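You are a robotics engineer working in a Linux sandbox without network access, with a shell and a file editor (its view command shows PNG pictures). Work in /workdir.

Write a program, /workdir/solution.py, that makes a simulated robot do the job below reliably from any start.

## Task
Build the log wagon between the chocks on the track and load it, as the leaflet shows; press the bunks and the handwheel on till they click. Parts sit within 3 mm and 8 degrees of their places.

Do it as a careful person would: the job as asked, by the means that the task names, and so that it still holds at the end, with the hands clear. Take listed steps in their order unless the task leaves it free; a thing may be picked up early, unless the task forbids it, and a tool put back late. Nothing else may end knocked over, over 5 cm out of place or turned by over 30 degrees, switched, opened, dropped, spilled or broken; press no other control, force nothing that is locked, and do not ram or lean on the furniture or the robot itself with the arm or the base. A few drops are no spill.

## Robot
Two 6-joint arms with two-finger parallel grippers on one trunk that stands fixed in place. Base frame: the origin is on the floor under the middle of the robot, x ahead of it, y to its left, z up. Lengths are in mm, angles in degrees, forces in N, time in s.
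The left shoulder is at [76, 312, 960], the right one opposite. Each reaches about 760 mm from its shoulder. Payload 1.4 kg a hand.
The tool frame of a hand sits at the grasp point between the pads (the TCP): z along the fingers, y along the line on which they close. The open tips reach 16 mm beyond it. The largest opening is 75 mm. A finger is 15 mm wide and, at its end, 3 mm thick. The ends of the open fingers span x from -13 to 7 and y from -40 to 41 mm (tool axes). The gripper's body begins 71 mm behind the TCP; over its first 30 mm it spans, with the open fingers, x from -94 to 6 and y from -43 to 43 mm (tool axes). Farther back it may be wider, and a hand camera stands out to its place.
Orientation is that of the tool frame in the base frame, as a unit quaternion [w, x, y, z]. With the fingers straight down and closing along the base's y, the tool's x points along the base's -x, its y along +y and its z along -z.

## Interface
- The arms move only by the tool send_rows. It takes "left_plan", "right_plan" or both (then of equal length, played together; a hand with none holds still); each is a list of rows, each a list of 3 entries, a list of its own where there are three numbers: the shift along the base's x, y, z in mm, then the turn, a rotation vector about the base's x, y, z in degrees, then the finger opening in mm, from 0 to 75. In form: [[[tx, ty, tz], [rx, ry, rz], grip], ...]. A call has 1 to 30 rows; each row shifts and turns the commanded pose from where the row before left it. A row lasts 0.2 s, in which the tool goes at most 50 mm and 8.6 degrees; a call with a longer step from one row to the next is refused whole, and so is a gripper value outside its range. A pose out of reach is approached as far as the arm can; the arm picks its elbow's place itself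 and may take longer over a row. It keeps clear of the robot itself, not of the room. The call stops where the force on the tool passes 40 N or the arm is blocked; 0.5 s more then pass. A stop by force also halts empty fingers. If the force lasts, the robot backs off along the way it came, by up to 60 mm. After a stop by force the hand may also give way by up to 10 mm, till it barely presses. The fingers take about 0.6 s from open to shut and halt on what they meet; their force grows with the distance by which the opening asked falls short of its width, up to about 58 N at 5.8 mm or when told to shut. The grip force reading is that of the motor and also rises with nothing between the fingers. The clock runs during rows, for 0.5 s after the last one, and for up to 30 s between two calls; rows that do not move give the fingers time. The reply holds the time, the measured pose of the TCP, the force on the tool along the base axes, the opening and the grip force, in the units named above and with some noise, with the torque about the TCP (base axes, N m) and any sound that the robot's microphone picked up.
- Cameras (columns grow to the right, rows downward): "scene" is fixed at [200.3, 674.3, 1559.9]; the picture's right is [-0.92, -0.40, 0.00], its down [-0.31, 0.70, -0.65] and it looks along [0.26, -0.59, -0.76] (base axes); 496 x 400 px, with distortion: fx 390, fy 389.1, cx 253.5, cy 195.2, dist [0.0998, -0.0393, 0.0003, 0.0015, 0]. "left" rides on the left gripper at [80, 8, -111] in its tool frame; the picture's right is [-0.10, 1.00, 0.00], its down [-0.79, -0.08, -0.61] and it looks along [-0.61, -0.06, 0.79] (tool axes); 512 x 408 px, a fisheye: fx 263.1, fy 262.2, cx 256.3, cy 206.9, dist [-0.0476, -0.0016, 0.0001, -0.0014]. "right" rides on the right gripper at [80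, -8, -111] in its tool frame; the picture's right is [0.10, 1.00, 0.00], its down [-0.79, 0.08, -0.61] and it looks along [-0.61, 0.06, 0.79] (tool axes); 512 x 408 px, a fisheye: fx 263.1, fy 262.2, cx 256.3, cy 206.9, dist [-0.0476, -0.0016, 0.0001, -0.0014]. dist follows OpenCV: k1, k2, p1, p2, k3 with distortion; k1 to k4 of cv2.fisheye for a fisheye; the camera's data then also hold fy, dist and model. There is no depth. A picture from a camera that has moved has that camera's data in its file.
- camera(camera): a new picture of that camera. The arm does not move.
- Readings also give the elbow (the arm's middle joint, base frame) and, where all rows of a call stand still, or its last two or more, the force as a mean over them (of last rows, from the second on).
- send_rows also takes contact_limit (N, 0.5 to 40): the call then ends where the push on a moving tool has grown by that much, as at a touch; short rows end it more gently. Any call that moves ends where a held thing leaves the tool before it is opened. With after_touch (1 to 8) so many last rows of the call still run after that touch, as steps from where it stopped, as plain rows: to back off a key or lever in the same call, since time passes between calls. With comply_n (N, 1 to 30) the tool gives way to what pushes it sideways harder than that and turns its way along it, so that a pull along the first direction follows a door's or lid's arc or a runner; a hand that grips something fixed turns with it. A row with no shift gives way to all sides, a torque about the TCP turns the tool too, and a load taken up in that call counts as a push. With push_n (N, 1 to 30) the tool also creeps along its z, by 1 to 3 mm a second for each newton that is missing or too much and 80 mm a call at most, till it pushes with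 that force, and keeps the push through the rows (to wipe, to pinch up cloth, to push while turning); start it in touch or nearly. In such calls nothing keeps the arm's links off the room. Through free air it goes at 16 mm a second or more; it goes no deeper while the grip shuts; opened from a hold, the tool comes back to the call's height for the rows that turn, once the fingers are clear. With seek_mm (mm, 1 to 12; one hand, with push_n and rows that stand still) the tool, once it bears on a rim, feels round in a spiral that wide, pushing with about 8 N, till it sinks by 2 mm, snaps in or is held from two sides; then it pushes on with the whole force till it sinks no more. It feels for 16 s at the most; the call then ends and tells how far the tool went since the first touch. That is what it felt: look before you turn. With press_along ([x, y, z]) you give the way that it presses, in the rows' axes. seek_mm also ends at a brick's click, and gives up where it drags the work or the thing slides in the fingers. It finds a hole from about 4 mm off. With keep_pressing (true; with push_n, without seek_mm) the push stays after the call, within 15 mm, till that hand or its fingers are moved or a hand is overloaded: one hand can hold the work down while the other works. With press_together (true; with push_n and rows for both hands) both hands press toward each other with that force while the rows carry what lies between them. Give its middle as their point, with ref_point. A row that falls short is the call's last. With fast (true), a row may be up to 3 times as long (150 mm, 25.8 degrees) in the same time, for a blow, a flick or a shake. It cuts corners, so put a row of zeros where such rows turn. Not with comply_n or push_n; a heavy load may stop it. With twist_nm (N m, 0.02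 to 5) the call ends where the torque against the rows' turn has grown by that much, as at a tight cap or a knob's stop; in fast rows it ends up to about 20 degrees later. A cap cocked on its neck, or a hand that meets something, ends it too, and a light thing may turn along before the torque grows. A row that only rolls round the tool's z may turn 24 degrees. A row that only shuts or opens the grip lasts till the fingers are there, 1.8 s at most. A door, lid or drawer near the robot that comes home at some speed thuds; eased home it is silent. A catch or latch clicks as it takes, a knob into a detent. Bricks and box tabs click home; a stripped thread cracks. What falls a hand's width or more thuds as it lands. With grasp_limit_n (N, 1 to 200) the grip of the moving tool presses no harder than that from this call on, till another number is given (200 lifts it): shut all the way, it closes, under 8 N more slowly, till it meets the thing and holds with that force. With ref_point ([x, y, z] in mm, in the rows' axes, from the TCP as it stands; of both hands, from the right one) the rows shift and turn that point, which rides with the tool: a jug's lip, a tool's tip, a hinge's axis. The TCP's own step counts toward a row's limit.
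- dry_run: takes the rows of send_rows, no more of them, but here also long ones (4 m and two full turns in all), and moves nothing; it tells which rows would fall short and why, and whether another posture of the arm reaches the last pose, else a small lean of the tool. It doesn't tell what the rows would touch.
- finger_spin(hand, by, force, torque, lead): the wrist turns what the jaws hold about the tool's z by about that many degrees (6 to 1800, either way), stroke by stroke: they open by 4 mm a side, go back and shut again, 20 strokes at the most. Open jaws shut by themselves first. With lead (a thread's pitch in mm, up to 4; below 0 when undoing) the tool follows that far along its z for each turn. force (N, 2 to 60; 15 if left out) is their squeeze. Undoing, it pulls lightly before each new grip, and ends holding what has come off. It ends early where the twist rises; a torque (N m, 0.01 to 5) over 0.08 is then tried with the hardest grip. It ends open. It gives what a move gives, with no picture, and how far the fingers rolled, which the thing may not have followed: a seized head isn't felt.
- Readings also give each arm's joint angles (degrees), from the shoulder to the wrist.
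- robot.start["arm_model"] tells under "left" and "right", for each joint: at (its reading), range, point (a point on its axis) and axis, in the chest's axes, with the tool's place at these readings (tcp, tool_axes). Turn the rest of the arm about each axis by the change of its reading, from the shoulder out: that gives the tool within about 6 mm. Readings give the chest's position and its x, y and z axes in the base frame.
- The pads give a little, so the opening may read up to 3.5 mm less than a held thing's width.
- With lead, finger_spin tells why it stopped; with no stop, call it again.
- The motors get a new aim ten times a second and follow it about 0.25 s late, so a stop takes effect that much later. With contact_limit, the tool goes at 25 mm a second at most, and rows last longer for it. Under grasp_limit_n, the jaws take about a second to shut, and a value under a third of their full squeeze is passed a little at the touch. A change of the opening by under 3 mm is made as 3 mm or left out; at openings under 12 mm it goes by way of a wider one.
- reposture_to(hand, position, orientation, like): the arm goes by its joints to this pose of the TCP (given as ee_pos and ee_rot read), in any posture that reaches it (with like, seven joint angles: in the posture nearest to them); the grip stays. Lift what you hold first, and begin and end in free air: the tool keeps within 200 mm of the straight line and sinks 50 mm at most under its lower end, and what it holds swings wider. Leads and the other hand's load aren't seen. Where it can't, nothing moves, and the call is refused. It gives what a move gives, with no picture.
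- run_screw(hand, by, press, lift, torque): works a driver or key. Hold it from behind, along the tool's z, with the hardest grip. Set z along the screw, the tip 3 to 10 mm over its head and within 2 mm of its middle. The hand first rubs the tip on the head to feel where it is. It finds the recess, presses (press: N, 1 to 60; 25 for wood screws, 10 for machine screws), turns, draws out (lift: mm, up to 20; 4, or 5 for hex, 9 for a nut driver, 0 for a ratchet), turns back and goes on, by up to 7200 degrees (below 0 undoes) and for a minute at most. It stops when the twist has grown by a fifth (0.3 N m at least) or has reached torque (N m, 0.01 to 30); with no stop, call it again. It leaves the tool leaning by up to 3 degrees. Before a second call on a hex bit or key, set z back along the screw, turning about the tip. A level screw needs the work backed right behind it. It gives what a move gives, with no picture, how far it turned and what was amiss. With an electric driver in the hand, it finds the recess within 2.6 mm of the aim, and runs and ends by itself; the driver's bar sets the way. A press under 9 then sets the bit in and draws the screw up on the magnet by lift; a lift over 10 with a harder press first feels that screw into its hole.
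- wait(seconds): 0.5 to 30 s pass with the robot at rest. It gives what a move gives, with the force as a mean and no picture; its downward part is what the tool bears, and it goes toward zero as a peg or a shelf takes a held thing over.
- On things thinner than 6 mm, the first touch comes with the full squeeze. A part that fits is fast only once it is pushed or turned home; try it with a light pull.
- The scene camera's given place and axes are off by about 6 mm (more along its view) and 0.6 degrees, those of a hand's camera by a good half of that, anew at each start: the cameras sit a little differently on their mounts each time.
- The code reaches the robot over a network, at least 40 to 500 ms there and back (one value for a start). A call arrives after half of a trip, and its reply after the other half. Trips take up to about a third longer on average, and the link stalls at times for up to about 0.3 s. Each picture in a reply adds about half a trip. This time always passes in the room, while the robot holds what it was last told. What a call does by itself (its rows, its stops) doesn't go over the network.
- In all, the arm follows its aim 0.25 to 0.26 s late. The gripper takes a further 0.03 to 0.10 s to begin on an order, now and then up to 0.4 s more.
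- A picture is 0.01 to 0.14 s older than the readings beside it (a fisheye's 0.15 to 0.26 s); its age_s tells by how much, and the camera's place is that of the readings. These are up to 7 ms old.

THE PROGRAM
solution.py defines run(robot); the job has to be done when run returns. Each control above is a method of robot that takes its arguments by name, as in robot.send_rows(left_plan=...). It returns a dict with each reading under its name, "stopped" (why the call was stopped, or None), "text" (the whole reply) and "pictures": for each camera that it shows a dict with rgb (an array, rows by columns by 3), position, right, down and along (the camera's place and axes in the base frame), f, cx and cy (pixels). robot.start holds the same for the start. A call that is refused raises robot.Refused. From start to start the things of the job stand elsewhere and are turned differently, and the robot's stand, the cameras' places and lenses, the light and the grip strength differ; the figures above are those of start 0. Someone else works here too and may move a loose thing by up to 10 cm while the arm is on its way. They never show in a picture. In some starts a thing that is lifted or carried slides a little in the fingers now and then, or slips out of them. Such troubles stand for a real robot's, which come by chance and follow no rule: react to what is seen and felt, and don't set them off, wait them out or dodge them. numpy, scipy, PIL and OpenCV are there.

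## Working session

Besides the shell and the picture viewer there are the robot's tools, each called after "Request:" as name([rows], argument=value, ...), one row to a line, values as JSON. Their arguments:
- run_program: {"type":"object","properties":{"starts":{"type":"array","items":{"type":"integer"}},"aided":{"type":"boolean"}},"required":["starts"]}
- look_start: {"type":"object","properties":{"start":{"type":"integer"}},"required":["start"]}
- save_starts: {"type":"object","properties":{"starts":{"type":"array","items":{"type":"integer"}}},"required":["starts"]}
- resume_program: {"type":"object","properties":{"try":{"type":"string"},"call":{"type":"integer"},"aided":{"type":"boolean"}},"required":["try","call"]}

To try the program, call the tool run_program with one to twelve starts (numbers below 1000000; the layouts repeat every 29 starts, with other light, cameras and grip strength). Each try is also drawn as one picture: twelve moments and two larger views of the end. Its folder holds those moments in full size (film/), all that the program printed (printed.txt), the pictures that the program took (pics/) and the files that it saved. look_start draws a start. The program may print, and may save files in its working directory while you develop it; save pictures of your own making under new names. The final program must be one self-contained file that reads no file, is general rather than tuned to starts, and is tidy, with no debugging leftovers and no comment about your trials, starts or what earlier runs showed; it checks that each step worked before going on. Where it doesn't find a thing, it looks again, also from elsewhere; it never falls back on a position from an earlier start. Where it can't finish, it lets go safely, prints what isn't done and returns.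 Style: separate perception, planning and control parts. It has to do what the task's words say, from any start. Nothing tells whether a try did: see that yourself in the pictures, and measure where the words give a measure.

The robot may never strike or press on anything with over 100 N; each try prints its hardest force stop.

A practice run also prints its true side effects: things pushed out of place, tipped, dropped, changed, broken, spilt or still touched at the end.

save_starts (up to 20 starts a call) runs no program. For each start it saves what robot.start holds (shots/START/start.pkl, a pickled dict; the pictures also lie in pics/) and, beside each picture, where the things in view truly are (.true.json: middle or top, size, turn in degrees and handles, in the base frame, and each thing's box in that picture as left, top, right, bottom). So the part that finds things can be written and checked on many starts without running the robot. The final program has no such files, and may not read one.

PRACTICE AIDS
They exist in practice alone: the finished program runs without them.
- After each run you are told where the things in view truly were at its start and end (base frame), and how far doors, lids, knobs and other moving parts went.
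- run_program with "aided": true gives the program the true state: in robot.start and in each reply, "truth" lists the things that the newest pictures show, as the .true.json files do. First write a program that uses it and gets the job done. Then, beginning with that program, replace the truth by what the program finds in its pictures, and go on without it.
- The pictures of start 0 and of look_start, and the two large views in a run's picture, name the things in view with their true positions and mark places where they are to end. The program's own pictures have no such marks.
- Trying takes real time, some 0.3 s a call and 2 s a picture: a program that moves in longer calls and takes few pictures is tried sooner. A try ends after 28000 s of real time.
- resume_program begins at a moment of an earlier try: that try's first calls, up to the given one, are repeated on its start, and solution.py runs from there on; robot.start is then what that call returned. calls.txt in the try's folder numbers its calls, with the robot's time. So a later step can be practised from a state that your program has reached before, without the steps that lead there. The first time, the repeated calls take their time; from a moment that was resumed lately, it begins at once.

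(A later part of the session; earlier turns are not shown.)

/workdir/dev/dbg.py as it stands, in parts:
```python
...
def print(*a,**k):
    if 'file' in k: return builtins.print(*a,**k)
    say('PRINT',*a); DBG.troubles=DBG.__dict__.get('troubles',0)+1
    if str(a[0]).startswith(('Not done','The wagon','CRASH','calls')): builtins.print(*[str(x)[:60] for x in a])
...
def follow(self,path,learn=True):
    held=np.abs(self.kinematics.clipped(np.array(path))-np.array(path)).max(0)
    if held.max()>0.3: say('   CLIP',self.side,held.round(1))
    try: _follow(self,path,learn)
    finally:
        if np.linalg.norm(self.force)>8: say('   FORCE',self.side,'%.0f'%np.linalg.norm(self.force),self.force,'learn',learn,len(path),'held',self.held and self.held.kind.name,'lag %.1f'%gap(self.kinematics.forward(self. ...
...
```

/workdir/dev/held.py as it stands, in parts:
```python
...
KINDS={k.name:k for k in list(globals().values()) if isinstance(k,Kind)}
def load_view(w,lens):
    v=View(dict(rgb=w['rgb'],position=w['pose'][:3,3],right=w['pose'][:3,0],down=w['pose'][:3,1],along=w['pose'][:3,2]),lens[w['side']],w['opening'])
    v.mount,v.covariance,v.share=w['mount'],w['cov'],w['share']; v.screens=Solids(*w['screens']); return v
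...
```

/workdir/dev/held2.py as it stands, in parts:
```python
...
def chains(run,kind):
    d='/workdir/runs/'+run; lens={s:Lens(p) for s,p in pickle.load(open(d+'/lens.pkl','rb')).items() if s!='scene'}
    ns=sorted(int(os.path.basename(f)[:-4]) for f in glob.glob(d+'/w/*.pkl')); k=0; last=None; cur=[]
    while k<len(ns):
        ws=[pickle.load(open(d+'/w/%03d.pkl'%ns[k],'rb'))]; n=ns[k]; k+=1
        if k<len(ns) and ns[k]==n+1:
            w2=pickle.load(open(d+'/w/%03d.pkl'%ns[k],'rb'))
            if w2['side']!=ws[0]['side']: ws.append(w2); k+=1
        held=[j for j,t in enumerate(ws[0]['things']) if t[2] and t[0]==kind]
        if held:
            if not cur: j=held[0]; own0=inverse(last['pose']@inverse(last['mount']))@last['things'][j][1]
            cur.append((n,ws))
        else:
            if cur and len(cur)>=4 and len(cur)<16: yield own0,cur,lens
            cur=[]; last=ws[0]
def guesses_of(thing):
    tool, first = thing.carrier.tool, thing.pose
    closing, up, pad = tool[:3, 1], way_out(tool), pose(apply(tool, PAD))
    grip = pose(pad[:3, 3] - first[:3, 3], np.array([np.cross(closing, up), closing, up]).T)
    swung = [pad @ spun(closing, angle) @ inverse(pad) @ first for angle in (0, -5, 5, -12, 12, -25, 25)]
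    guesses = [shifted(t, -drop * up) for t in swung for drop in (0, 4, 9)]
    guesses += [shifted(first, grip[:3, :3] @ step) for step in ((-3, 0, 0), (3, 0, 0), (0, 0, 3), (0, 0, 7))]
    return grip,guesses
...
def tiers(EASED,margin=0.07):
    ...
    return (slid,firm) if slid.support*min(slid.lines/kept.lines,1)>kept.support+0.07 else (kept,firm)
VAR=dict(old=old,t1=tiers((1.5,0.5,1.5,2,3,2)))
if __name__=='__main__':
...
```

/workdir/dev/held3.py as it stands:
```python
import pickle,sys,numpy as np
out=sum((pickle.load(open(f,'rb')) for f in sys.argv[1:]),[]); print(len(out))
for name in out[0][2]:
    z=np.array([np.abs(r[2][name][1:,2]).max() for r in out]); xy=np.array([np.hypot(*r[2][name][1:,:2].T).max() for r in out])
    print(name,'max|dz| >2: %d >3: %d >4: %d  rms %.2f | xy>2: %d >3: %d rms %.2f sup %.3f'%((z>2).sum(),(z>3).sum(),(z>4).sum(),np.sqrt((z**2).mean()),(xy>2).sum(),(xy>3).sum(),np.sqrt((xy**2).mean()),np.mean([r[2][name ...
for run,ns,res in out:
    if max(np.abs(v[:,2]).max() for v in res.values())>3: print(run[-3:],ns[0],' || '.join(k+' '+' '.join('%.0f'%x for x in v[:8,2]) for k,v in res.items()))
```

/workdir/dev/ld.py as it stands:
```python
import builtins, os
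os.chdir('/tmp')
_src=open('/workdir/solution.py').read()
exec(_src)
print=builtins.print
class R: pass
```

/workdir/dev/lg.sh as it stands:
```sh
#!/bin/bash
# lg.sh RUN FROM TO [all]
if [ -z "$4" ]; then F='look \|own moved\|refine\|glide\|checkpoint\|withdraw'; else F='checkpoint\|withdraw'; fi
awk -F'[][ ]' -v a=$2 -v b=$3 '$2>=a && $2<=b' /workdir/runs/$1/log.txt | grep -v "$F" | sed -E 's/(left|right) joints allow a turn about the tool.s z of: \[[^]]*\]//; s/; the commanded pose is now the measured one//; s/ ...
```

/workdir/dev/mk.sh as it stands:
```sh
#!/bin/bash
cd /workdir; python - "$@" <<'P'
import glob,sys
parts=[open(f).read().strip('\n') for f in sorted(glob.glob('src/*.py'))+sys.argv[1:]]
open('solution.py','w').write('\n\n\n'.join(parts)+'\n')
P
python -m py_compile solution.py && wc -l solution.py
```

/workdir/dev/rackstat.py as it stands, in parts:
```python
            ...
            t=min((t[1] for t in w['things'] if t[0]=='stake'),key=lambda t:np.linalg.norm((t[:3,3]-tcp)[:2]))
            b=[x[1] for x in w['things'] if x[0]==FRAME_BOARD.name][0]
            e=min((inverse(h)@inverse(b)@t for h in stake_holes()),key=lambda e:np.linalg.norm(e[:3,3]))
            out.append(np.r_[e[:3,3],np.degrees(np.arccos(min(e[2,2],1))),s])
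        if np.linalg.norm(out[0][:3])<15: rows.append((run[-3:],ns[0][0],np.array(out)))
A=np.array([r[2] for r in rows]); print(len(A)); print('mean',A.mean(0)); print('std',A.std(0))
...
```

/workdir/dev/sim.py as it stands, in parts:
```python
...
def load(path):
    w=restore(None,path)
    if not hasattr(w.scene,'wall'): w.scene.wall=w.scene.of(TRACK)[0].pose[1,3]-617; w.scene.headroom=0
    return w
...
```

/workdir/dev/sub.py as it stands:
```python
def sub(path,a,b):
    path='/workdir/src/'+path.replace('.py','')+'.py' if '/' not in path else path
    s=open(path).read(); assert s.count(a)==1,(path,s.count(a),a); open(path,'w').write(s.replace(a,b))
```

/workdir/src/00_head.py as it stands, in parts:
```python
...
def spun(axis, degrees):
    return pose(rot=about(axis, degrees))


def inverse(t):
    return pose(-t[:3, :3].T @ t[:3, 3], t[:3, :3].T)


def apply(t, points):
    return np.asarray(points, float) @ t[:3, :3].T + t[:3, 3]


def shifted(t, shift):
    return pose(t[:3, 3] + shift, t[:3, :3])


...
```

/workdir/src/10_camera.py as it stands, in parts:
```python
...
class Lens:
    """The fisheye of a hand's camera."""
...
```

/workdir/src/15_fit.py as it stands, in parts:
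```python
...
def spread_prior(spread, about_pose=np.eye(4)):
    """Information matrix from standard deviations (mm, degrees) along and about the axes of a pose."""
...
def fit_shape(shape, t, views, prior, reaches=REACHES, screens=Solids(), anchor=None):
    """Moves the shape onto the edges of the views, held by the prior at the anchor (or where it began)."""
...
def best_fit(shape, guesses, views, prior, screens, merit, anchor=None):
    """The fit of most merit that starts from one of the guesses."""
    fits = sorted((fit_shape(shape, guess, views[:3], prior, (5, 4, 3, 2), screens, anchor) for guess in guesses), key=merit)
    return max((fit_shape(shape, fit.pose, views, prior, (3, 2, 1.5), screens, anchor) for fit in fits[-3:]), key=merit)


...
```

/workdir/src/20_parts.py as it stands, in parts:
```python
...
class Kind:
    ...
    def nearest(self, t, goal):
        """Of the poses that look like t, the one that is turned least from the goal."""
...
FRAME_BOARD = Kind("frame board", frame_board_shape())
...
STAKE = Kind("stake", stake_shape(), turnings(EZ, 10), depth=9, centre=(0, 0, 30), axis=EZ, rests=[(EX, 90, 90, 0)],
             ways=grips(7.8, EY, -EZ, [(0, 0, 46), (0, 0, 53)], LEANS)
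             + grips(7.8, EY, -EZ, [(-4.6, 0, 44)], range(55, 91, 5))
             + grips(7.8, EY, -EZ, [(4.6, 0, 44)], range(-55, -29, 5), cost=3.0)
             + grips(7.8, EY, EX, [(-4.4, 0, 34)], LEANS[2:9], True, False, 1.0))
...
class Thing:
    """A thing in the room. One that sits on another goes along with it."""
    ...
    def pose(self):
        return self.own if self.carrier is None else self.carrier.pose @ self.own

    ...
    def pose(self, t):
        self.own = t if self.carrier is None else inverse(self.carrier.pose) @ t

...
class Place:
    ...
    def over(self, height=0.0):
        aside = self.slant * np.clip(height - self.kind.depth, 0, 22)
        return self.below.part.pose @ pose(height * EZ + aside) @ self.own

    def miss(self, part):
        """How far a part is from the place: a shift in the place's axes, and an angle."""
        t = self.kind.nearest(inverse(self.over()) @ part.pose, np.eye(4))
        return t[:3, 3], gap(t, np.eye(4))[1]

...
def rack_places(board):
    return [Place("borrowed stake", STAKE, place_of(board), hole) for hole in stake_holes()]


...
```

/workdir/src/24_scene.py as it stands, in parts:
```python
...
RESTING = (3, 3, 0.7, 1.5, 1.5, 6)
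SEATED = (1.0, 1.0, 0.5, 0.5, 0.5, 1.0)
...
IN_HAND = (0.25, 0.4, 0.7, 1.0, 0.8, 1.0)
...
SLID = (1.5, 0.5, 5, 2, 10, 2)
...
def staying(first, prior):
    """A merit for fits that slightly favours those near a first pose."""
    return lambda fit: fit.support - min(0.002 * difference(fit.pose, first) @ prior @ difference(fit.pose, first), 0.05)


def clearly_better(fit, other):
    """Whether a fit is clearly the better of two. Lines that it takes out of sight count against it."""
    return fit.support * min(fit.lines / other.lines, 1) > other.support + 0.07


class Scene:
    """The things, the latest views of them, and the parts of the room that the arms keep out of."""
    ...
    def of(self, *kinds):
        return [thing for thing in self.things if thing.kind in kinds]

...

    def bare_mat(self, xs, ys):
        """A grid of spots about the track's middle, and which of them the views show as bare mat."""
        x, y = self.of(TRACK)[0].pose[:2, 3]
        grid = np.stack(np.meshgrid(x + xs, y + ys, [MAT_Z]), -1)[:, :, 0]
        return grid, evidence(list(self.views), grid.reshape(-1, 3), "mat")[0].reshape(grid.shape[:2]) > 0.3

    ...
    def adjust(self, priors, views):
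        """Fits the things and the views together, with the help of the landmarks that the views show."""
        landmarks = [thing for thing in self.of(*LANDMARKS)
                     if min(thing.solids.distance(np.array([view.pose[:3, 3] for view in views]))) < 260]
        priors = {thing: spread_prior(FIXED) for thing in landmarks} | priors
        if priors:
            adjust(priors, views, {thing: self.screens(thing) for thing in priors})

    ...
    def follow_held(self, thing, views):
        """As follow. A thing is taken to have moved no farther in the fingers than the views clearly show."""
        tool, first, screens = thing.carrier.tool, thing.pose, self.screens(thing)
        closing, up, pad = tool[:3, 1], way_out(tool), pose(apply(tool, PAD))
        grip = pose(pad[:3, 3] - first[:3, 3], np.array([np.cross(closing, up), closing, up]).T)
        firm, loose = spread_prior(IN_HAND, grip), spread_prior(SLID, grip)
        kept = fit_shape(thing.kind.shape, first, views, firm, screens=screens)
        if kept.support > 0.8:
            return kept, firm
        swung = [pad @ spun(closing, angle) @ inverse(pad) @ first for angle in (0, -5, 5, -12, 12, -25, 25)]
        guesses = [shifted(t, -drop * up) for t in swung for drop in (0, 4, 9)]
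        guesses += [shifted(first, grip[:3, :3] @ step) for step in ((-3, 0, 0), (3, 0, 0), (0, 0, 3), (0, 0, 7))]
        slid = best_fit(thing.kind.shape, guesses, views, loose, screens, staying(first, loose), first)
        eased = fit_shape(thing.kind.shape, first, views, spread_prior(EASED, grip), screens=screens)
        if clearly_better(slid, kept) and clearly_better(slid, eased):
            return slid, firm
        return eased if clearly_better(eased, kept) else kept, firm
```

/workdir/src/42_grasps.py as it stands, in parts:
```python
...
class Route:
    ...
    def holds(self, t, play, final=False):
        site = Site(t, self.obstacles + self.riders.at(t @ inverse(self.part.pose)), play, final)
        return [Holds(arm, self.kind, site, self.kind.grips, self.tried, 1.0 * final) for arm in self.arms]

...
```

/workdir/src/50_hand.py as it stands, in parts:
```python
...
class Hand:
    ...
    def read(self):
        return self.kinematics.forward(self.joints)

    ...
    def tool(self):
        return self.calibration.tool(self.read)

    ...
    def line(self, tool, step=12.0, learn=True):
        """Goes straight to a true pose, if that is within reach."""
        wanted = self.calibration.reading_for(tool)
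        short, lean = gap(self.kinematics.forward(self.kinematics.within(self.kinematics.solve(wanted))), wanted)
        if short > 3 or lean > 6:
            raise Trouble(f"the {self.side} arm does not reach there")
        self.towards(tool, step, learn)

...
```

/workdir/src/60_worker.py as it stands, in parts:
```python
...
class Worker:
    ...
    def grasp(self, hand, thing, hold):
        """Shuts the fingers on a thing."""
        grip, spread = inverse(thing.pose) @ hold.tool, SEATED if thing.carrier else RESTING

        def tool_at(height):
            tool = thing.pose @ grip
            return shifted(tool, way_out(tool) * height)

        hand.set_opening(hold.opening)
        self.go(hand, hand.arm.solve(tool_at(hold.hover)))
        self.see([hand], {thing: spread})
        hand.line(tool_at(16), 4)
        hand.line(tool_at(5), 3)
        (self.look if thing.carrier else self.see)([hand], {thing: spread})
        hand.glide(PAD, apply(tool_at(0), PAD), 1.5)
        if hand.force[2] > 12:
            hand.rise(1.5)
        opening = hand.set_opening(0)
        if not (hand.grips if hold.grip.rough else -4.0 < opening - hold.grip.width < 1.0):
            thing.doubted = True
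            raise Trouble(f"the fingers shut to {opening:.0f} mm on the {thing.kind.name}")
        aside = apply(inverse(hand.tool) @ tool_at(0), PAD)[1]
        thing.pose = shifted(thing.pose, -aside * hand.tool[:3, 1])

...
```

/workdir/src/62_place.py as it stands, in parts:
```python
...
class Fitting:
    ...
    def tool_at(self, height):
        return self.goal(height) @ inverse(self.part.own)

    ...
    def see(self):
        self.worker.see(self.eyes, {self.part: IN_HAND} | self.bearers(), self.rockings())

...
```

```bash
cd /workdir && sed -i "s/b=\[x\[1\] for x in w\['things'\] if x\[0\]==FRAME_BOARD.name\]\[0\]/b=[x[1] for x in w['things'] if x[0]==FRAME_BOARD.name]\n            if not b: print('noboard',run,n,sorted({x[0] for x in w['things']})); out=[np.full(5,99.)]*3; break\n            b=b[0]/" dev/rackstat.py; python dev/rackstat.py $(ls runs | grep "^08[34]\|^07[67]") 2>&1 | tail -40 | cut -c1-160; grep -n "FRAME_BOARD" src/*.py | cut -c1-150
```

```text
 [-0.2  0.  -1.5  0.8  0.7]]
std [[0.8 0.8 0.7 0.8 0.1]
 [0.9 1.1 0.8 0.9 0.1]
 [0.9 1.2 0.8 0.8 0.1]]
236 512 [-0.2 -0.4 -1.7  0.2  0.7] [-1.  -4.4 -1.8  0.9  0.6] [-0.8 -4.3 -1.8  0.6  0.6]
236 650 [ 0.2 -0.  -1.9  0.3  0.7] [-3.8 -0.6 -2.1  0.9  0.7] [-4.  -0.6 -2.1  1.6  0.6]
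236 739 [-1.   0.  -1.2  0.6  0.7] [-4.7 -0.  -1.4  0.4  0.7] [-4.7  0.2 -1.3  0.4  0.6]
237 695 [-0.  -0.  -1.8  0.1  0.8] [-0.1 -3.6 -2.   0.9  0.8] [ 0.1 -3.5 -2.   0.9  0.6]
238 540 [ 0.7  2.9 -3.6  0.6  0.8] [ 0.8  3.6 -3.5  0.9  0.8] [ 0.9  4.1 -3.3  1.7  0.7]
238 708 [-0.2  0.7  0.4  2.2  0.8] [-0.2  0.7  0.5  2.8  0.8] [-0.2  0.6  0.5  2.7  0.8]
240 872 [-0.3  0.1 -1.6  0.1  0.8] [-2.4 -1.  -1.8  0.6  0.7] [-2.6 -0.7 -1.8  0.7  0.7]
245 721 [ 0.8 -4.  -1.5  1.   0.6] [ 0.6 -3.8 -1.5  0.9  0.6] [ 1.4 -3.8 -1.5  1.3  0.7]
245 813 [-3.9 -0.6 -1.9  1.1  0.7] [-3.7 -0.5 -1.9  0.9  0.7] [-3.7 -0.6 -1.9  1.2  0.6]
247 566 [-0.3  0.3 -2.1  0.1  0.8] [ 1.7 -3.  -2.4  0.8  0.7] [ 1.9 -3.4 -2.6  1.8  0.6]
251 638 [ 0.2  4.4 -0.8  1.   0.6] [-0.3  2.4 -1.   0.5  0.6] [-0.1  2.4 -1.   0.7  0.6]
251 698 [-0.   0.4 -1.3  0.3  0.7] [-3.6 -0.4 -1.7  0.8  0.7] [-3.2 -0.3 -1.5  0.3  0.7]
251 822 [-0.1  0.3  0.4  2.4  0.8] [-0.1  0.4  0.4  3.4  0.8] [0.  0.4 0.4 3.4 0.7]
253 815 [ 0.2  0.8 -3.7  0.6  0.8] [-0.5 -2.8 -3.9  0.3  0.8] [-0.4 -2.8 -3.8  0.4  0.6]
271 720 [-0.4 -3.2  0.2  1.1  0.6] [-0.4 -1.9  0.5  0.7  0.5] [-0.4 -1.9  0.5  0.7  0.4]
271 877 [-0.4  0.2  0.6  2.6  0.8] [-0.5  0.3  0.5  3.4  0.8] [-0.2  0.5  0.4  3.1  0.8]
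279 574 [-0.2 -0.3 -1.2  0.1  0.7] [-2.8 -1.8 -1.5  0.7  0.7] [-2.4 -2.3 -1.3  1.   0.7]
279 628 [-0.1 -0.2  0.2  1.9  0.8] [-0.2 -0.1  0.3  2.5  0.8] [-0.1 -0.1  0.3  2.9  0.7]
279 676 [ 0.1  0.1 -1.8  0.1  0.8] [-3.1 -0.9 -2.   0.8  0.7] [-3.2 -0.8 -2.1  0.9  0.7]
280 610 [-0.3  0.3 -4.   0.1  0.8] [ 0.2 -0.9 -4.2  0.4  0.7] [ 0.3 -0.7 -4.1  0.6  0.7]
280 754 [-0.2  0.2  0.8  2.9  0.8] [-0.1  0.3  0.8  4.1  0.8] [0.2 0.3 0.8 4.  0.7]
282 663 [-0.3  0.2 -4.1  0.4  0.8] [-2.1 -2.  -4.2  1.4  0.7] [-2.1 -2.1 -4.2  1.9  0.6]
282 842 [-0.8  0.9 -3.8  0.4  0.8] [-1.2  1.3 -3.9  0.7  0.8] [-1.2  1.4 -3.9  1.2  0.6]
284 694 [-0.5  0.3 -2.1  0.2  0.8] [-2.1  0.6 -1.9  0.4  0.8] [-1.6  2.2 -1.8  0.5  0.7]
284 802 [ 0.1  1.6 -1.5  0.7  0.7] [ 0.   1.8 -1.5  0.7  0.6] [ 0.   1.9 -1.4  1.2  0.7]
285 984 [-0.1  0.2 -1.3  0.1  0.7] [-0.3  1.6 -1.2  0.5  0.6] [ 0.4  1.9 -1.1  0.9  0.6]
285 1032 [-2.7  0.3 -3.7  2.1  0.8] [ 1.2  0.3 -4.   1.1  0.8] [ 0.8  0.3 -3.9  2.   0.6]
286 782 [-0.2  1.4 -1.1  5.1  0.8] [-0.5  1.6 -1.1  5.   0.8] [-0.4  1.9 -1.   4.8  0.7]
286 922 [ 1.3  1.3 -1.8  4.2  0.8] [ 0.2  1.5 -1.7  4.1  0.8] [ 0.1  2.7 -1.7  3.9  0.8]
286 1001 [-0.5  2.7  0.6  3.7  0.8] [-0.4  2.3  0.5  4.2  0.8] [-0.2  2.   0.4  3.5  0.7]
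287 641 [-0.2 -4.3 -1.4  1.   0.6] [ 0.1 -7.4 -1.6  2.2  0.5] [ 0.2 -7.5 -1.6  2.7  0.5]
288 529 [ 0.3  2.2 -4.   0.5  0.7] [-0.3 -0.6 -4.1  0.3  0.7] [-0.8 -0.6 -4.1  0.6  0.6]
290 573 [-0.3  1.7 -1.4  0.7  0.6] [-0.1  2.  -1.3  0.8  0.5] [ 0.2  2.2 -1.2  1.   0.3]
290 728 [-3.3 -2.  -2.4  1.   0.7] [-2.5 -1.4 -2.3  0.8  0.7] [-2.6 -1.5 -2.4  1.5  0.7]
292 864 [ 1.   0.4 -2.3  0.6  0.8] [-2.6 -0.9 -2.5  1.5  0.7] [-2.4 -1.  -2.5  1.7  0.6]
293 859 [-0.   0.5 -1.7  0.   0.8] [-0.3 -5.1 -2.2  1.3  0.7] [-0.7 -5.1 -2.2  1.4  0.7]
src/20_parts.py:163:FRAME_BOARD = Kind("frame board", frame_board_shape())
src/20_parts.py:165:LANDMARKS = (TRACK, FRAME_BOARD, LOG_BOARD, LEAFLET)
src/22_find.py:96:    FRAME_BOARD: Look(6, edging(90, 145, 8) + [(edging(86, 141, 8)[1][0], "board", 0.5)], stances(LEVEL, 3, 180),
src/61_search.py:11:    KIT = {FRAME_BOARD: 1, FRAME: 1, STAKE: 4, COUPLER: 2, HANDWHEEL: 1, LOG_BOARD: 1, LOG: 3, BUNK: 2, WHEELSET: 2}
src/61_search.py:38:                hints = [board.pose @ hole for board in scene.of(FRAME_BOARD) for hole in stake_holes() if kind is STAKE]
src/70_job.py:190:                self.rack = next((hole for board in self.scene.of(FRAME_BOARD) for hole in rack_places(board)
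```

```bash
cd /workdir && sed -i "s/out.append(np.r_\[e\[:3,3\],np.degrees(np.arccos(min(e\[2,2\],1))),s\])/out.append(np.r_[min(((inverse(b)@t)[:3,3]-h[:3,3] for h in stake_holes()),key=np.linalg.norm),np.degrees(np.arccos(min(e[2,2],1))),s,t[2,3],b[2,3]])/; s/np.full(5,99.)/np.full(7,99.)/" dev/rackstat.py; cat >> dev/rackstat.py <<'P'
print('z pct',np.percentile(A[:,2,5],[0,2,10,25,50,75,90,98,100]),'board z',np.percentile(A[:,2,6],[0,10,50,90,100]))
for k in (0,1): print('xy'[k],np.percentile(A[:,0,k],[0,2,10,25,50,75,90,98,100]),np.percentile(A[:,2,k],[0,2,10,25,50,75,90,98,100]))
print('tilt',np.percentile(A[:,2,3],[0,2,10,25,50,75,90,98,100]))
P
python dev/rackstat.py $(ls runs | grep "^08[34]\|^07[67]") > /tmp/rs.txt 2>&1; grep -c noboard /tmp/rs.txt; grep noboard /tmp/rs.txt | head -3 | cut -c1-200; tail -4 /tmp/rs.txt; grep -v noboard /tmp/rs.txt | head -7; grep -n "MAT_Z =\|BOARD_Z =\|MAT_Z, \|BOARD_Z, " src/*.py | head -4| cut -c1-150; sed -n 20,62p src/61_search.py
```

```text
4
noboard 084_start283 616 ['bunk', 'coupler', 'frame', 'handwheel', 'leaflet', 'log', 'log board', 'stake', 'track', 'wheelset']
noboard 084_start283 693 ['bunk', 'coupler', 'frame', 'handwheel', 'leaflet', 'log', 'log board', 'stake', 'track', 'wheelset']
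noboard 084_start283 746 ['bunk', 'coupler', 'frame', 'handwheel', 'leaflet', 'log', 'log board', 'stake', 'track', 'wheelset']
z pct [749.4 749.7 751.7 751.9 752.2 752.4 752.8 754.1 754.5] board z [741.4 741.5 741.6 741.8 742.1]
x [-3.9 -3.3 -0.6 -0.3 -0.1  0.2  0.5  1.1  3.2] [-4.7 -3.2 -1.  -0.4 -0.1  0.3  0.7  1.2  1.9]
y [-4.3 -1.4 -0.5 -0.2  0.1  0.3  0.7  1.8  4.4] [-7.5 -3.6 -0.7 -0.3  0.1  0.4  1.2  2.2  4.1]
tilt [0.  0.1 0.2 0.4 0.6 1.  1.7 3.4 4.8]
185
mean [[ -0.1   0.1  -1.5   0.5   0.8 752.2 741.7]
 [ -0.2  -0.1  -1.5   0.6   0.7 752.2 741.6]
 [ -0.2   0.   -1.5   0.8   0.7 752.2 741.6]]
std [[0.8 0.8 0.7 0.8 0.1 0.7 0.1]
 [0.9 1.1 0.8 0.9 0.1 0.8 0.1]
 [0.9 1.2 0.8 0.8 0.1 0.8 0.1]]
src/10_camera.py:5:MAT_Z = 742.0
src/20_parts.py:5:BOARD_Z = 8.0
src/42_grasps.py:110:            released, settled = (flat_pose(*spot, MAT_Z, yaw) @ t for t in rest)
        if not self.gather(TRACK, 1, np.array([(330, -150), (700, 280)])):
            raise Trouble("the track was not found")
        self.right.calibration.share_origin(self.left.calibration)
        self.glance(self.right, ((390, -130, 10, 5), (400, -20, 20, 10), (420, -260, 0, 20)))
        track = scene.of(TRACK)[0]
        seen_by_both = refine(TRACK, track.pose, best_views(scene.views, track.centre), Solids())
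        track.pose = TRACK.nearest(seen_by_both.pose, flat_pose(0, 0, 0, -90))
        scene.map_wall()
        if not self.gather(LEAFLET, 1, self.region(((190, -200), (290, 80)))):
            raise Trouble("the leaflet was not found")
        scene.headroom = 88
        self.scan(self.region(((-160, 0), (-140, 0))), ((0, 65),), 2)
        scene.map_mat()
        for corners, ways, kinds in ((self.LEFT, ((0, 68), (-55, 52), (55, 52)), list(self.KIT)[:5]),
                                     (self.RIGHT, ((35, 62), (-40, 60)), list(self.KIT)[5:])):
            scene.views.clear()
            self.scan(self.region(corners), ways)
            for kind in kinds:
                hints = [board.pose @ hole for board in scene.of(FRAME_BOARD) for hole in stake_holes() if kind is STAKE]
                self.gather(kind, self.KIT[kind], self.region(corners), hints)
        scene.headroom = 0
        scene.views.clear()

    def glance(self, hand, spots):
        """First pictures from high up, from which an arm learns how it truly stands."""
        for x, y, yaw, lean in spots:
            self.go(hand, hand.arm.solve(pose((x, y, 900), about(EZ, yaw) @ about(EY, -lean) @ DOWN)))
            self.look([hand])
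        self.park(hand)

    def region(self, corners):
        return self.scene.of(TRACK)[0].pose[:2, 3] + corners

    def scan(self, corners, ways, hands=1, distance=240, height=755):
        """Takes pictures of a region with the nearest empty hands, from each (azimuth, elevation)."""
        counts = np.maximum(np.round(np.ptp(corners, axis=0) / 200), 1)
        spots = np.array(list(itertools.product(*(low + (high - low) * (np.arange(count) + 0.5) / count
                                                  for low, high, count in zip(*corners, counts)))))
        empty = [hand for hand in self.hands if hand.calibration.begun and not hand.held]
        away = np.array([np.linalg.norm(spots - hand.arm.base[:2], axis=1) for hand in empty])
        for hand, own in zip(empty, away):
            for spot in spots[(own == away.min(0)) | (own < 640) & (hands > 1)]:
                self.park(self.other(hand))
```

```bash
cd /workdir && grep -n "def nearest" -A14 src/20_parts.py | head -24; sed -n 183,192p src/20_parts.py; sed -n 73,79p src/20_parts.py; sed -n '/^def place_of/,/^def wagon/p' src/20_parts.py; sed -n '/def gather/,/def search/p' src/61_search.py
```

```text
151:    def nearest(self, t, goal):
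152-        """Of the poses that look like t, the one that is turned least from the goal."""
153-        alike = t @ self.symmetries
154-        best = alike[(alike[:, :3, :3] * goal[:3, :3]).sum((1, 2)).argmax()]
155-        if self.axis is None:
156-            return best
157-        return best @ spun(self.axis, np.degrees(rotvec(best[:3, :3].T @ goal[:3, :3]) @ self.axis))
158-
159-
160-LEANS = (*range(-40, 40, 10), *range(35, 66, 5))
161-TRACK = Kind("track", track_shape(), turnings(EZ, 180))
162-LEAFLET = Kind("leaflet", leaflet_shape(), centre=(-90, 0, 15))
163-FRAME_BOARD = Kind("frame board", frame_board_shape())
164-LOG_BOARD = Kind("log board", log_board_shape(), turnings(EZ, 180))
165-LANDMARKS = (TRACK, FRAME_BOARD, LOG_BOARD, LEAFLET)
HANDWHEEL = Kind("handwheel", handwheel_shape(), turnings(EZ, 10), depth=7, centre=(0, 0, 6.5), axis=EZ,
                 rests=UPRIGHT + [(EX, tilt, 52, height) for tilt, height in ((60, 3), (72, 3), (84, 3), (88, 14))],
                 ways=grips(25.5, EY, -EZ, [(0, 0, 9.5), (0, 0, 11)], LEANS)
                 + grips(9.6, EY, EZ, [(0, 0, 1.5), (0, 0, 0)], LEANS[:3] + LEANS[-7:], False, False, 1.0))
STAKE = Kind("stake", stake_shape(), turnings(EZ, 10), depth=9, centre=(0, 0, 30), axis=EZ, rests=[(EX, 90, 90, 0)],
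             ways=grips(7.8, EY, -EZ, [(0, 0, 46), (0, 0, 53)], LEANS)
             + grips(7.8, EY, -EZ, [(-4.6, 0, 44)], range(55, 91, 5))
             + grips(7.8, EY, -EZ, [(4.6, 0, 44)], range(-55, -29, 5), cost=3.0)
             + grips(7.8, EY, EX, [(-4.4, 0, 34)], LEANS[2:9], True, False, 1.0))
LOG = Kind("log", log_shape(), turnings(EX, 10, EZ),
def frame_board_shape():
    return Shape(box(both_ways(90), both_ways(145), (0, BOARD_Z)) + box((39.6, 57.5), (-138, 5), (7, 20)), 6.0)


def stake_holes():
    return [pose((48.4, y, 12)) for y in (-122, -85, -48, -11)]

def place_of(landmark):
    place = Place(landmark.kind.name, landmark.kind, None, landmark.pose)
    place.part = landmark
    return place


def rack_places(board):
    return [Place("borrowed stake", STAKE, place_of(board), hole) for hole in stake_holes()]


def wagon_places(track):
    def gather(self, kind, count, corners, hints=()):
        """Adds things of a kind to the scene; tells whether there were so many. One that has toppled needs a closer look."""
        found = [Thing(kind, t) for t in self.seek(kind, count, corners, hints)]
        for thing in found:
            thing.doubted = thing.toppled
        self.scene.things += found
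        return len(found) == count

    def inspect(self, thing):
        """The pose of a thing that is still about where it was, from close pictures; or None."""
        scene, kind = self.scene, thing.kind
        scene.views.clear()
        self.scan(np.array([thing.centre[:2]] * 2), ((0, 68), (-60, 45), (60, 45)), 1 + bool(thing.carrier),
                  170 + min(kind.radius, 90), thing.centre[2])
        views = best_views(scene.views, thing.centre)
        if thing.carrier and views:
            fit = scene.follow(thing, views, LAID if kind is LOG else LET_GO)[0]
            if fit.support > LOOKS[kind].least:
                return fit.pose
        others, low, high = scene.solids(thing), thing.centre - 40, thing.centre + 40
        for hints in ([thing.pose], ()):
            for t in find(kind, list(scene.views), (*low[:2], MAT_Z), high, 1, others, hints, SURE)[0]:
                return t
        return None

    def search(self, kind, lost=None):
```

```bash
cd /workdir && python - <<'P'
exec(open('/workdir/dev/sub.py').read())
sub('20_parts','pose((48.4, y, 12))','pose((48.4, y, 10.7))')
sub('24_scene','''    def bare_mat(self, xs, ys):''','''    def rack_hole(self, thing):
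        """The place in the frame board's rack in which a thing stands, or None."""
        holes = (hole for board in self.of(FRAME_BOARD) for hole in rack_places(board) if thing.kind is hole.kind)
        return next((hole for hole in holes if np.linalg.norm(hole.miss(thing)[0]) < 8 and hole.miss(thing)[1] < 10), None)

    def bare_mat(self, xs, ys):''')
sub('70_job','''                self.rack = next((hole for board in self.scene.of(FRAME_BOARD) for hole in rack_places(board)
                                  if hole.holds(stake)), None)
''','''                self.rack = self.scene.rack_hole(stake)
''')
sub('60_worker','''SEATED if thing.carrier else RESTING

''','''SEATED if thing.carrier else RESTING
        hole = self.scene.rack_hole(thing)
        expected = hole and {thing: [thing.kind.nearest(hole.over(), thing.pose)]}

''')
sub('60_worker','''        self.see([hand], {thing: spread})
        hand.line(tool_at(16), 4)''','''        self.see([hand], {thing: spread}, expected)
        hand.line(tool_at(16), 4)''')
sub('60_worker','''self.see)([hand], {thing: spread})''','''self.see)([hand], {thing: spread}, expected)''')
P
dev/mk.sh dev/dbg.py; cat > dev/rack2.py <<'P'
import sys,glob,re
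_a=sys.argv; exec(open('/workdir/dev/held.py').read().split("if __name__")[0])
rows=[]
for run in _a[2:]:
    d='/workdir/runs/'+run; L=open(d+'/log.txt').read().split('\n'); lens={s:Lens(p) for s,p in pickle.load(open(d+'/lens.pkl','rb')).items() if s!='scene'}
    for k,l in enumerate(L):
        if not re.match(r'\[(\d+) .*PLAN (far|near) stake',l): continue
        ns=[]
        for l2 in L[k+1:k+40]:
            m2=re.match(r'\[(\d+) \S+\s+stake\s+(\d\.\d\d)/',l2)
            if m2: ns.append(int(m2[1]))
            if 'take opening' in l2 or 'PRINT' in l2 or 'PLAN' in l2: break
        if len(ns)<4: continue
        out=[]; cur=None
        for n in ns[:2]:
            w=pickle.load(open(d+'/w/%03d.pkl'%n,'rb')); v=load_view(w,lens); scene=Scene(); scene.things=[Thing(KINDS[a],b) for a,b,c in w['things']]
            th=min(scene.of(STAKE),key=lambda t:np.linalg.norm((t.pose[:3,3]-v.tool[:3,3])[:2])); hole=scene.rack_hole(th)
            if hole is None: break
            old=th.pose; exp=STAKE.nearest(hole.over(),th.pose); th.pose=exp if cur is None else cur
            fit,prior=scene.follow(th,[v],RESTING,[exp]); th.pose=fit.pose; scene.adjust({th:prior},[v]); cur=th.pose
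            out.append(np.r_[(old-exp)[:3,3],(cur-exp)[:3,3],hole.miss(th)[1],fit.support,prior[0,0]>0.5])
        if len(out)==2: rows.append((run[-3:],ns[0],np.array(out)))
pickle.dump(rows,open(_a[1],'wb'))
P
python dev/rack2.py /tmp/r1.pkl $(ls runs | grep "^08[34]") & python dev/rack2.py /tmp/r2.pkl $(ls runs | grep "^07[67]"); wait; cat > dev/rack3.py <<'P'
import pickle,numpy as np
np.set_printoptions(precision=1,suppress=True,linewidth=200)
rows=pickle.load(open('/tmp/r1.pkl','rb'))+pickle.load(open('/tmp/r2.pkl','rb')); A=np.array([r[2][1] for r in rows]); print(len(A),'mean',A.mean(0),'std',A.std(0))
for nm,s in (('old',A[:,:3]),('new',A[:,3:6])): e=np.linalg.norm(s,axis=1); print(nm,[(t,int((e>t).sum())) for t in (1,1.5,2,3,4)])
for r in rows:
    if np.linalg.norm(r[2][1,3:6])>1.7: print(r[0],r[1],*r[2])
P
python dev/rack3.py
```

```text
3401 solution.py
185 mean [-0.1  0.2 -0.2 -0.   0.  -0.   0.2  0.7  1. ] std [1.1 0.9 0.8 0.5 0.3 0.1 0.5 0.1 0.1]
old [(1, 73), (1.5, 45), (2, 29), (3, 19), (4, 6)]
new [(1, 6), (1.5, 4), (2, 1), (3, 1), (4, 1)]
286 782 [1.4 0.2 0.2 1.4 0.3 0.1 5.2 0.7 0. ] [1.6 0.5 0.2 1.7 0.8 0.2 5.  0.8 0. ]
286 922 [ 1.3 -1.3 -0.4  1.2 -2.  -0.1  4.2  0.8  0. ] [ 1.5 -0.2 -0.4  1.5 -1.  -0.1  4.1  0.8  0. ]
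286 1001 [2.7 0.5 1.9 4.8 0.3 0.2 3.6 0.8 0. ] [2.3 0.4 1.8 5.1 0.5 0.2 4.1 0.8 0. ]
251 638 [ 4.4 -0.1  0.5 -0.1  0.1 -0.   0.1  0.5  1. ] [2.4 0.3 0.3 1.9 0.4 0.4 0.5 0.6 0. ]Traceback (most recent call last):
  File "<stdin>", line 13, in <module>
  File "<string>", line 3, in sub
AssertionError: ('/workdir/src/60_worker.py', 2, 'SEATED if thing.carrier else RESTING\n\n')
```

```bash
cd /workdir && grep -n "SEATED if thing.carrier else RESTING" src/60_worker.py; python - <<'P'
exec(open('/workdir/dev/sub.py').read())
sub('60_worker','''hold.tool, SEATED if thing.carrier else RESTING

''','''hold.tool, SEATED if thing.carrier else RESTING
        hole = self.scene.rack_hole(thing)
        expected = hole and {thing: [thing.kind.nearest(hole.over(), thing.pose)]}

''')
sub('60_worker','''        self.see([hand], {thing: spread})
        hand.line(tool_at(16), 4)''','''        self.see([hand], {thing: spread}, expected)
        hand.line(tool_at(16), 4)''')
sub('60_worker','''self.see)([hand], {thing: spread})''','''self.see)([hand], {thing: spread}, expected)''')
P
dev/mk.sh dev/dbg.py; diff -r dev/src_bak14 src | grep "^[<>]" | cut -c1-150; W=150 dev/lg.sh 084_start286 560 660 | cut -c1-150 | head -40
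```

```text
98:        grip, spread = inverse(thing.pose) @ hold.tool, SEATED if thing.carrier else RESTING
184:        point, spread = apply(inverse(thing.pose) @ touch.tool, touch.tip), SEATED if thing.carrier else RESTING
3403 solution.py
<     return [pose((48.4, y, 12)) for y in (-122, -85, -48, -11)]
>     return [pose((48.4, y, 10.7)) for y in (-122, -85, -48, -11)]
> EASED = (1.5, 0.5, 1.5, 2, 3, 2)
> def clearly_better(fit, other):
>     """Whether a fit is clearly the better of two. Lines that it takes out of sight count against it."""
>     return fit.support * min(fit.lines / other.lines, 1) > other.support + 0.07
> 
> 
>     def rack_hole(self, thing):
>         """The place in the frame board's rack in which a thing stands, or None."""
>         holes = (hole for board in self.of(FRAME_BOARD) for hole in rack_places(board) if thing.kind is hole.kind)
>         return next((hole for hole in holes if np.linalg.norm(hole.miss(thing)[0]) < 8 and hole.miss(thing)[1] < 10), None)
> 
<         """As follow. A thing is taken to keep its place in the fingers unless it fits clearly better slid or swung.
< 
<         Lines that a slide takes out of sight count against it."""
>         """As follow. A thing is taken to have moved no farther in the fingers than the views clearly show."""
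<         return (slid, firm) if slid.support * min(slid.lines / kept.lines, 1) > kept.support + 0.07 else (kept, firm)
>         eased = fit_shape(thing.kind.shape, first, views, spread_prior(EASED, grip), screens=screens)
>         if clearly_better(slid, kept) and clearly_better(slid, eased):
>             return slid, firm
>         return eased if clearly_better(eased, kept) else kept, firm
>         hole = self.scene.rack_hole(thing)
>         expected = hole and {thing: [thing.kind.nearest(hole.over(), thing.pose)]}
<         self.see([hand], {thing: spread})
>         self.see([hand], {thing: spread}, expected)
<         (self.look if thing.carrier else self.see)([hand], {thing: spread})
>         (self.look if thing.carrier else self.see)([hand], {thing: spread}, expected)
<                 self.rack = next((hole for board in self.scene.of(FRAME_BOARD) for hole in rack_places(board)
<                                   if hole.holds(stake)), None)
>                 self.rack = self.scene.rack_hole(stake)
572 FIND handwheel 1 8 views -> [] 6
581 FIND handwheel 1 12 views -> [] 6
598 FIND handwheel 1 16 views -> [] 8
598 search None
598 PRINT handwheel: no handwheel was found that a hand can take
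598 PLAN handwheel NONE 3.6s
598 PLAN stroke NONE
598 PLAN stroke NONE
598 PLAN stroke NONE
598 PLAN stroke NONE
598 PLAN stroke NONE
598 PLAN stroke NONE
610 FIND handwheel 1 6 views -> [] 5
618 FIND handwheel 1 10 views -> [array([590.55, 273.61, 752.21])] 6
618 search [589.86 273.62 745.74]
618 PLAN handwheel [590.55 273.61 752.21] left cost 1.4 take [ 0.25 0.36 -0.9 ] 42 put [ 0.5 -0.08 -0.86] 34 stage None 1.3s
633 take opening 24.0
638 PRINT handwheel: the left arm does not reach there
639 PRINT handwheel: the handwheel can't be put in with this grip
651 let_go [ 0.4 1. -2.6]
652 set_down None
652 put_away None
656 PATH 3 0.1s
658 FIND handwheel 1 3 views -> [array([409.17, 112.68, 748.5 ])] 0
658 search [408.86 112.73 742.01]
658 PLAN handwheel [409.17 112.68 748.5 ] left cost 0.7 take [ 0.45 -0.08 -0.89] 42 put [ 0.25 -0.43 -0.87] 34 stage None 1.3s
```

```bash
cd /workdir && python - <<'P'
s=open('dev/held2.py').read()
s=s.replace("""            if not cur: j=held[0]; own0=inverse(last['pose']@inverse(last['mount']))@last['things'][j][1]
""","""            if not cur:
                j=held[0]; tool=last['pose']@inverse(last['mount']); own0=inverse(tool)@last['things'][j][1]
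                if kind=='stake':
                    lw=last0 or last; sc=Scene(); sc.things=[Thing(KINDS[a],b) for a,b,c in lw['things']]; hole=sc.rack_hole(sc.things[j]) if j<len(sc.things) else None
                    if hole:
                        o=inverse(tool)@STAKE.nearest(hole.over(),sc.things[j].pose); o[1,3]+=(apply(own0,(0,0,46))-apply(o,(0,0,46)))[1]; own0=o
""").replace("cur=[]; last=ws[0]","cur=[]; last0=last; last=ws[0]")
s=s.replace("VAR=dict(old=old,t1=tiers((1.5,0.5,1.5,2,3,2)))","""def t3(self,thing,views):
    first,screens=thing.pose,self.screens(thing); grip,guesses=guesses_of(thing)
    firm,loose=spread_prior(IN_HAND,grip),spread_prior(SLID,grip)
    kept=fit_shape(thing.kind.shape,first,views,firm,screens=screens)
    if kept.support>0.8: return kept,firm
    sw=spread_prior((1.5,0.5,1.0,2,10,2),grip)
    eased=best_fit(thing.kind.shape,guesses[0:21:3],views,sw,screens,staying(first,sw),first)
    slid=best_fit(thing.kind.shape,[g for k,g in enumerate(guesses) if k%3 or k>=21]+[eased.pose],views,loose,screens,staying(first,loose),first)
    if clearly_better(slid,kept) and clearly_better(slid,eased): return slid,firm
    return (eased if clearly_better(eased,kept) else kept),firm
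VAR=dict(t1=tiers((1.5,0.5,1.5,2,3,2)),t3=t3)""")
open('dev/held2.py','w').write(s)
P
(timeout 560 python dev/held2.py stake /tmp/s1.pkl $(ls runs | grep "^084") > /tmp/o1 2>&1 &  timeout 560 python dev/held2.py stake /tmp/s2.pkl $(ls runs | grep "^083") > /tmp/o2 2>&1; wait); tail -n 3 /tmp/o1 /tmp/o2; python dev/held3.py /tmp/s1.pkl /tmp/s2.pkl | cut -c1-200 | head -20
```

```text
==> /tmp/o1 <==

==> /tmp/o2 <==
102
t1 max|dz| >2: 8 >3: 2 >4: 2  rms 17.98 | xy>2: 22 >3: 7 rms 4.30 sup 0.676
t3 max|dz| >2: 5 >3: 1 >4: 1  rms 17.88 | xy>2: 23 >3: 8 rms 4.24 sup 0.680
286 1012 t1 -6 -6 -6 -6 -6 -6 -6 || t3 -0 1 0 1 1 1 1
287 691 t1 -239 -180 -181 -174 -169 -159 || t3 -239 -180 -175 -168 -168 -159
```

```bash
cd /workdir && python - <<'P'
exec(open('/workdir/dev/sub.py').read())
s=open('src/24_scene.py').read()
i=s.index("        firm, loose = spread_prior(IN_HAND, grip)")
s=s[:i]+'''        firm, swinging, sliding = (spread_prior(spread, grip) for spread in (IN_HAND, SWUNG, SLID))
        kept = fit_shape(thing.kind.shape, first, views, firm, screens=screens)
        if kept.support > 0.8:
            return kept, firm
        swings = [pad @ spun(closing, angle) @ inverse(pad) @ first for angle in (0, -5, 5, -12, 12, -25, 25)]
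        swung = best_fit(thing.kind.shape, swings, views, swinging, screens, staying(first, swinging), first)
        guesses = [swung.pose, *(shifted(t, -drop * up) for t in swings for drop in (4, 9))]
        guesses += [shifted(first, grip[:3, :3] @ step) for step in ((-3, 0, 0), (3, 0, 0), (0, 0, 3), (0, 0, 7))]
        slid = best_fit(thing.kind.shape, guesses, views, sliding, screens, staying(first, sliding), first)
        if clearly_better(slid, kept) and clearly_better(slid, swung):
            return slid, firm
        return swung if clearly_better(swung, kept) else kept, firm
'''
s=s.replace("EASED = (1.5, 0.5, 1.5, 2, 3, 2)","SWUNG = (1.5, 0.5, 1.0, 2, 10, 2)")
open('src/24_scene.py','w').write(s)
P
dev/mk.sh dev/dbg.py; sed -i 's/^VAR=dict(t1=.*/VAR=dict(old=old,t3=Scene.follow_held)/' dev/held2.py; R=$(ls runs | grep "^084")
(for k in bunk handwheel wheelset; do timeout 180 python dev/held2.py $k /tmp/h_$k.pkl $R; done) > /tmp/o1 2>&1 &
(for k in coupler log; do timeout 270 python dev/held2.py $k /tmp/h_$k.pkl $R; done) > /tmp/o2 2>&1; wait; tail -n 3 /tmp/o1 /tmp/o2; for k in bunk handwheel wheelset coupler log; do echo $k; python dev/held3.py /tmp/h_$k.pkl | head -7 | cut -c1-160; done
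```

```text
3403 solution.py
==> /tmp/o1 <==

==> /tmp/o2 <==
bunk
25
old max|dz| >2: 1 >3: 1 >4: 1  rms 7.81 | xy>2: 2 >3: 1 rms 2.63 sup 0.642
t3 max|dz| >2: 1 >3: 1 >4: 1  rms 8.08 | xy>2: 2 >3: 1 rms 2.42 sup 0.639
285 642 old 35 36 39 35 || t3 35 35 37 40
handwheel
13
old max|dz| >2: 2 >3: 1 >4: 0  rms 1.27 | xy>2: 1 >3: 1 rms 1.30 sup 0.554
t3 max|dz| >2: 1 >3: 0 >4: 0  rms 0.84 | xy>2: 2 >3: 1 rms 1.39 sup 0.555
286 633 old 1 -4 -0 -0 || t3 1 -2 -1 -1
wheelset
24
old max|dz| >2: 2 >3: 1 >4: 0  rms 0.95 | xy>2: 1 >3: 0 rms 0.74 sup 0.593
t3 max|dz| >2: 2 >3: 0 >4: 0  rms 0.82 | xy>2: 1 >3: 0 rms 0.73 sup 0.593
290 73 old -0 -3 -1 -1 -2 || t3 -0 -3 -2 -1 -2
coupler
24
old max|dz| >2: 1 >3: 1 >4: 0  rms 0.81 | xy>2: 0 >3: 0 rms 0.67 sup 0.549
t3 max|dz| >2: 0 >3: 0 >4: 0  rms 0.48 | xy>2: 0 >3: 0 rms 0.60 sup 0.547
286 221 old 0 -0 -1 -3 -3 || t3 0 -0 -1 -1 -1
log
39
old max|dz| >2: 3 >3: 1 >4: 0  rms 1.17 | xy>2: 1 >3: 0 rms 0.82 sup 0.641
t3 max|dz| >2: 2 >3: 1 >4: 0  rms 1.08 | xy>2: 2 >3: 0 rms 0.87 sup 0.641
292 921 old 7 3 3 3 3 || t3 7 3 3 3 3
293 1101 old 4 0 1 1 1 || t3 0 0 1 1 0
```

```bash
cd /workdir && W=210 dev/lg.sh 084_start289 440 500 | cut -c1-210 | head -30; echo; W=130 dev/lg.sh 084_start293 1130 1169 a | grep -v "look \|log\|coupler\|handwh" | cut -c1-130 | head -24;  W=130 dev/lg.sh 084_start286 1262 1324 a | grep "stake\|PRINT" | cut -c1-130 | head -24
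```

```text
452 take opening 13.3
452 PATH 3 0.2s
452 CLIP left [0. 0. 0. 3.8 0. 0. ]
463 CLIP left [0. 0. 0. 2.2 0. 0. ]
464 >> send_rows {} None left hand out of reach, approached as far as the arm can: row 1 (row 1: joint 4 at its end (1 is at the shoulder); short by 4.0 mm and 0.0 degrees) / 
464 PRINT right bunk: the left arm was stopped: out of reach
464 CLIP left [0. 0. 0. 1.3 0. 0. ]
465 >> send_rows {} None left hand out of reach, approached as far as the arm can: row 1 (row 1: joint 4 at its end (1 is at the shoulder); short by 5.0 mm and 0.0 degrees) / 
465 PLAN right bunk [248.52 97.45 786.31] left cost 3.1 take [-0.62 -0.35 -0.7 ] 34 put [ 0.71 0. -0.71] 26 stage None 1.8s
466 PATH 3 0.1s
466 CLIP left [0. 0. 0. 1.3 0. 0. ]
467 >> send_rows {} None left hand out of reach, approached as far as the arm can: row 1 (row 1: joint 4 at its end (1 is at the shoulder); short by 23.0 mm and 1.0 degrees) / 
467 PRINT right bunk: the left arm was stopped: out of reach
467 CLIP left [0. 0. 0. 1.7 0. 0. ]
468 >> send_rows {} None left hand out of reach, approached as far as the arm can: row 1 (row 1: joint 4 at its end (1 is at the shoulder); short by 5.0 mm and 0.0 degrees) / 
468 PLAN right bunk [248.52 97.45 786.31] left cost 5.0 take [-0.44 -0.25 -0.86] 34 put [ 0.87 0. -0.5 ] 26 stage None 4.2s
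469 CLIP left [0. 0. 0. 1.4 0. 0. ]
470 >> send_rows {} None left hand out of reach, approached as far as the arm can: row 1 (row 1: joint 4 at its end (1 is at the shoulder); short by 20.0 mm and 1.0 degrees) / 
470 PRINT right bunk: the left arm was stopped: out of reach
470 CLIP left [0. 0. 0. 2.1 0. 0. ]
471 >> send_rows {} None left hand out of reach, approached as far as the arm can: row 1 (row 1: joint 4 at its end (1 is at the shoulder); short by 6.0 mm and 0.0 degrees) / 
471 PLAN right bunk [248.52 97.45 786.31] left cost 6.7 take [-0.62 -0.35 -0.7 ] 34 put [ 0.71 0. -0.71] 26 stage None 7.0s
486 take opening 17.2
486 PATH 3 0.7s
499 align [-0. -0.65 9.78] 0.9

1131 frame 0.71/57 0.59/38 own moved [-0.36 -0.19 0.13 -0.07 0.06 -0.17] at [599.33 44.65 774.67]
1131 lower 2 [0.27 0.47 0.25] 0.3 [ 1.3 -0.5 0.8]
1133 let_go [ 1.1 0.6 -1.4]
1135 frame 0.51/6 0.52/36 own moved [ 0.12 -0.1 -0.05 0.13 -0.09 -0.01] at [599.25 44.52 774.61]
1141 frame 0.78/345 0.67/94 own moved [-0.06 0.71 -0.03 0.01 0.09 0.25] at [599.81 44.51 774.52]
1141 stake 0.72/36 0.54/23 own moved [ 0.4 2.67 0.18 -0.65 0.14 -0. ] at [637.27 95.88 820. ]
1141 stake MISSING 0.14/61 0.20/57 own moved [ 0. 0. 0. -0. -0. 0.] at [564.63 96.56 819.25]
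1141 PRINT last look: the stake is not where it was
1156 search [565.13 96. 820.07]
1161 frame 0.77/355 0.71/94 own moved [-0.21 0.08 0.1 0.02 0.01 -0.09] at [599.7 44.57 774.49]
1161 stake 0.70/35 0.56/23 own moved [-0.13 0.15 0.3 -0.08 -0.06 0. ] at [637.33 96.03 820.3 ]
1161 stake 0.43/64 0.63/62 own moved [-0.06 -0.21 -0.48 0.23 -0.01 0.01] at [565.01 96.18 819.62]
1167 frame 0.76/344 0.70/309 own moved [ 0.17 0.28 -0.04 -0.1 0.22 0.16] at [600.06 44.58 774.47]
1167 stake 0.36/16 0.72/43 own moved [-0.28 0.8 0.08 -0.15 -0.09 0. ] at [635.31 -7.55 820.7 ]
1167 stake 0.51/62 0.48/62 own moved [-0.04 -1.65 -0.04 0.48 -0.2 -0. ] at [563.03 -6.94 819.16]
1167 review None
1169 PRINT The wagon is built and loaded.
1169 PRINT calls 1169 cpu 247
1268 stake 0.57/16 0.65/41 own moved [-0.66 1.9 -0.24 -0.58 -0.09 0.01] at [591.34 156.05 818.43]
1268 stake MISSING 0.04/56 0.13/54 own moved [ 0. 0. 0. -0. 0. -0.] at [519.37 156.42 819.03]
1268 PRINT last look: the stake is not where it was
1287 stake 0.48/22 0.63/41 own moved [-0.14 0.09 0.1 -0.23 0.05 0. ] at [591.07 156.16 818.66]
1287 stake 0.43/70 0.69/71 own moved [-0.16 -0.11 -0.09 -0.32 -0.16 -0.05] at [518.97 156.24 820.83]
1293 stake MISSING 0.12/57 0.28/62 own moved [ 0. 0. 0. -0. -0. -0.] at [518.16 51.54 818.91]
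1293 stake 0.71/50 0.41/27 own moved [-0.77 1.03 0.04 -0.45 -0.35 0.01] at [589.24 52.19 819.8 ]
1293 PRINT last look: the stake is not where it was
1314 stake 0.60/33 0.67/41 own moved [ 0.18 -0.16 -0.15 -0.14 0.13 -0. ] at [590.97 156.03 818.48]
1314 stake 0.46/69 0.64/69 own moved [ 0.26 0.06 -0.48 -0.09 0.03 0.01] at [519.09 155.98 820.34]
1320 stake 0.48/62 0.58/62 own moved [ 0.09 0.35 -0.35 -0.18 -0. -0. ] at [518.44 51.69 819.8 ]
1320 stake 0.68/48 0.47/27 own moved [ 0.25 -0.2 -0.15 0.01 0. 0. ] at [588.9 51.99 819.78]
1324 PRINT The wagon is built and loaded.
1324 PRINT calls 1324 cpu 436
```

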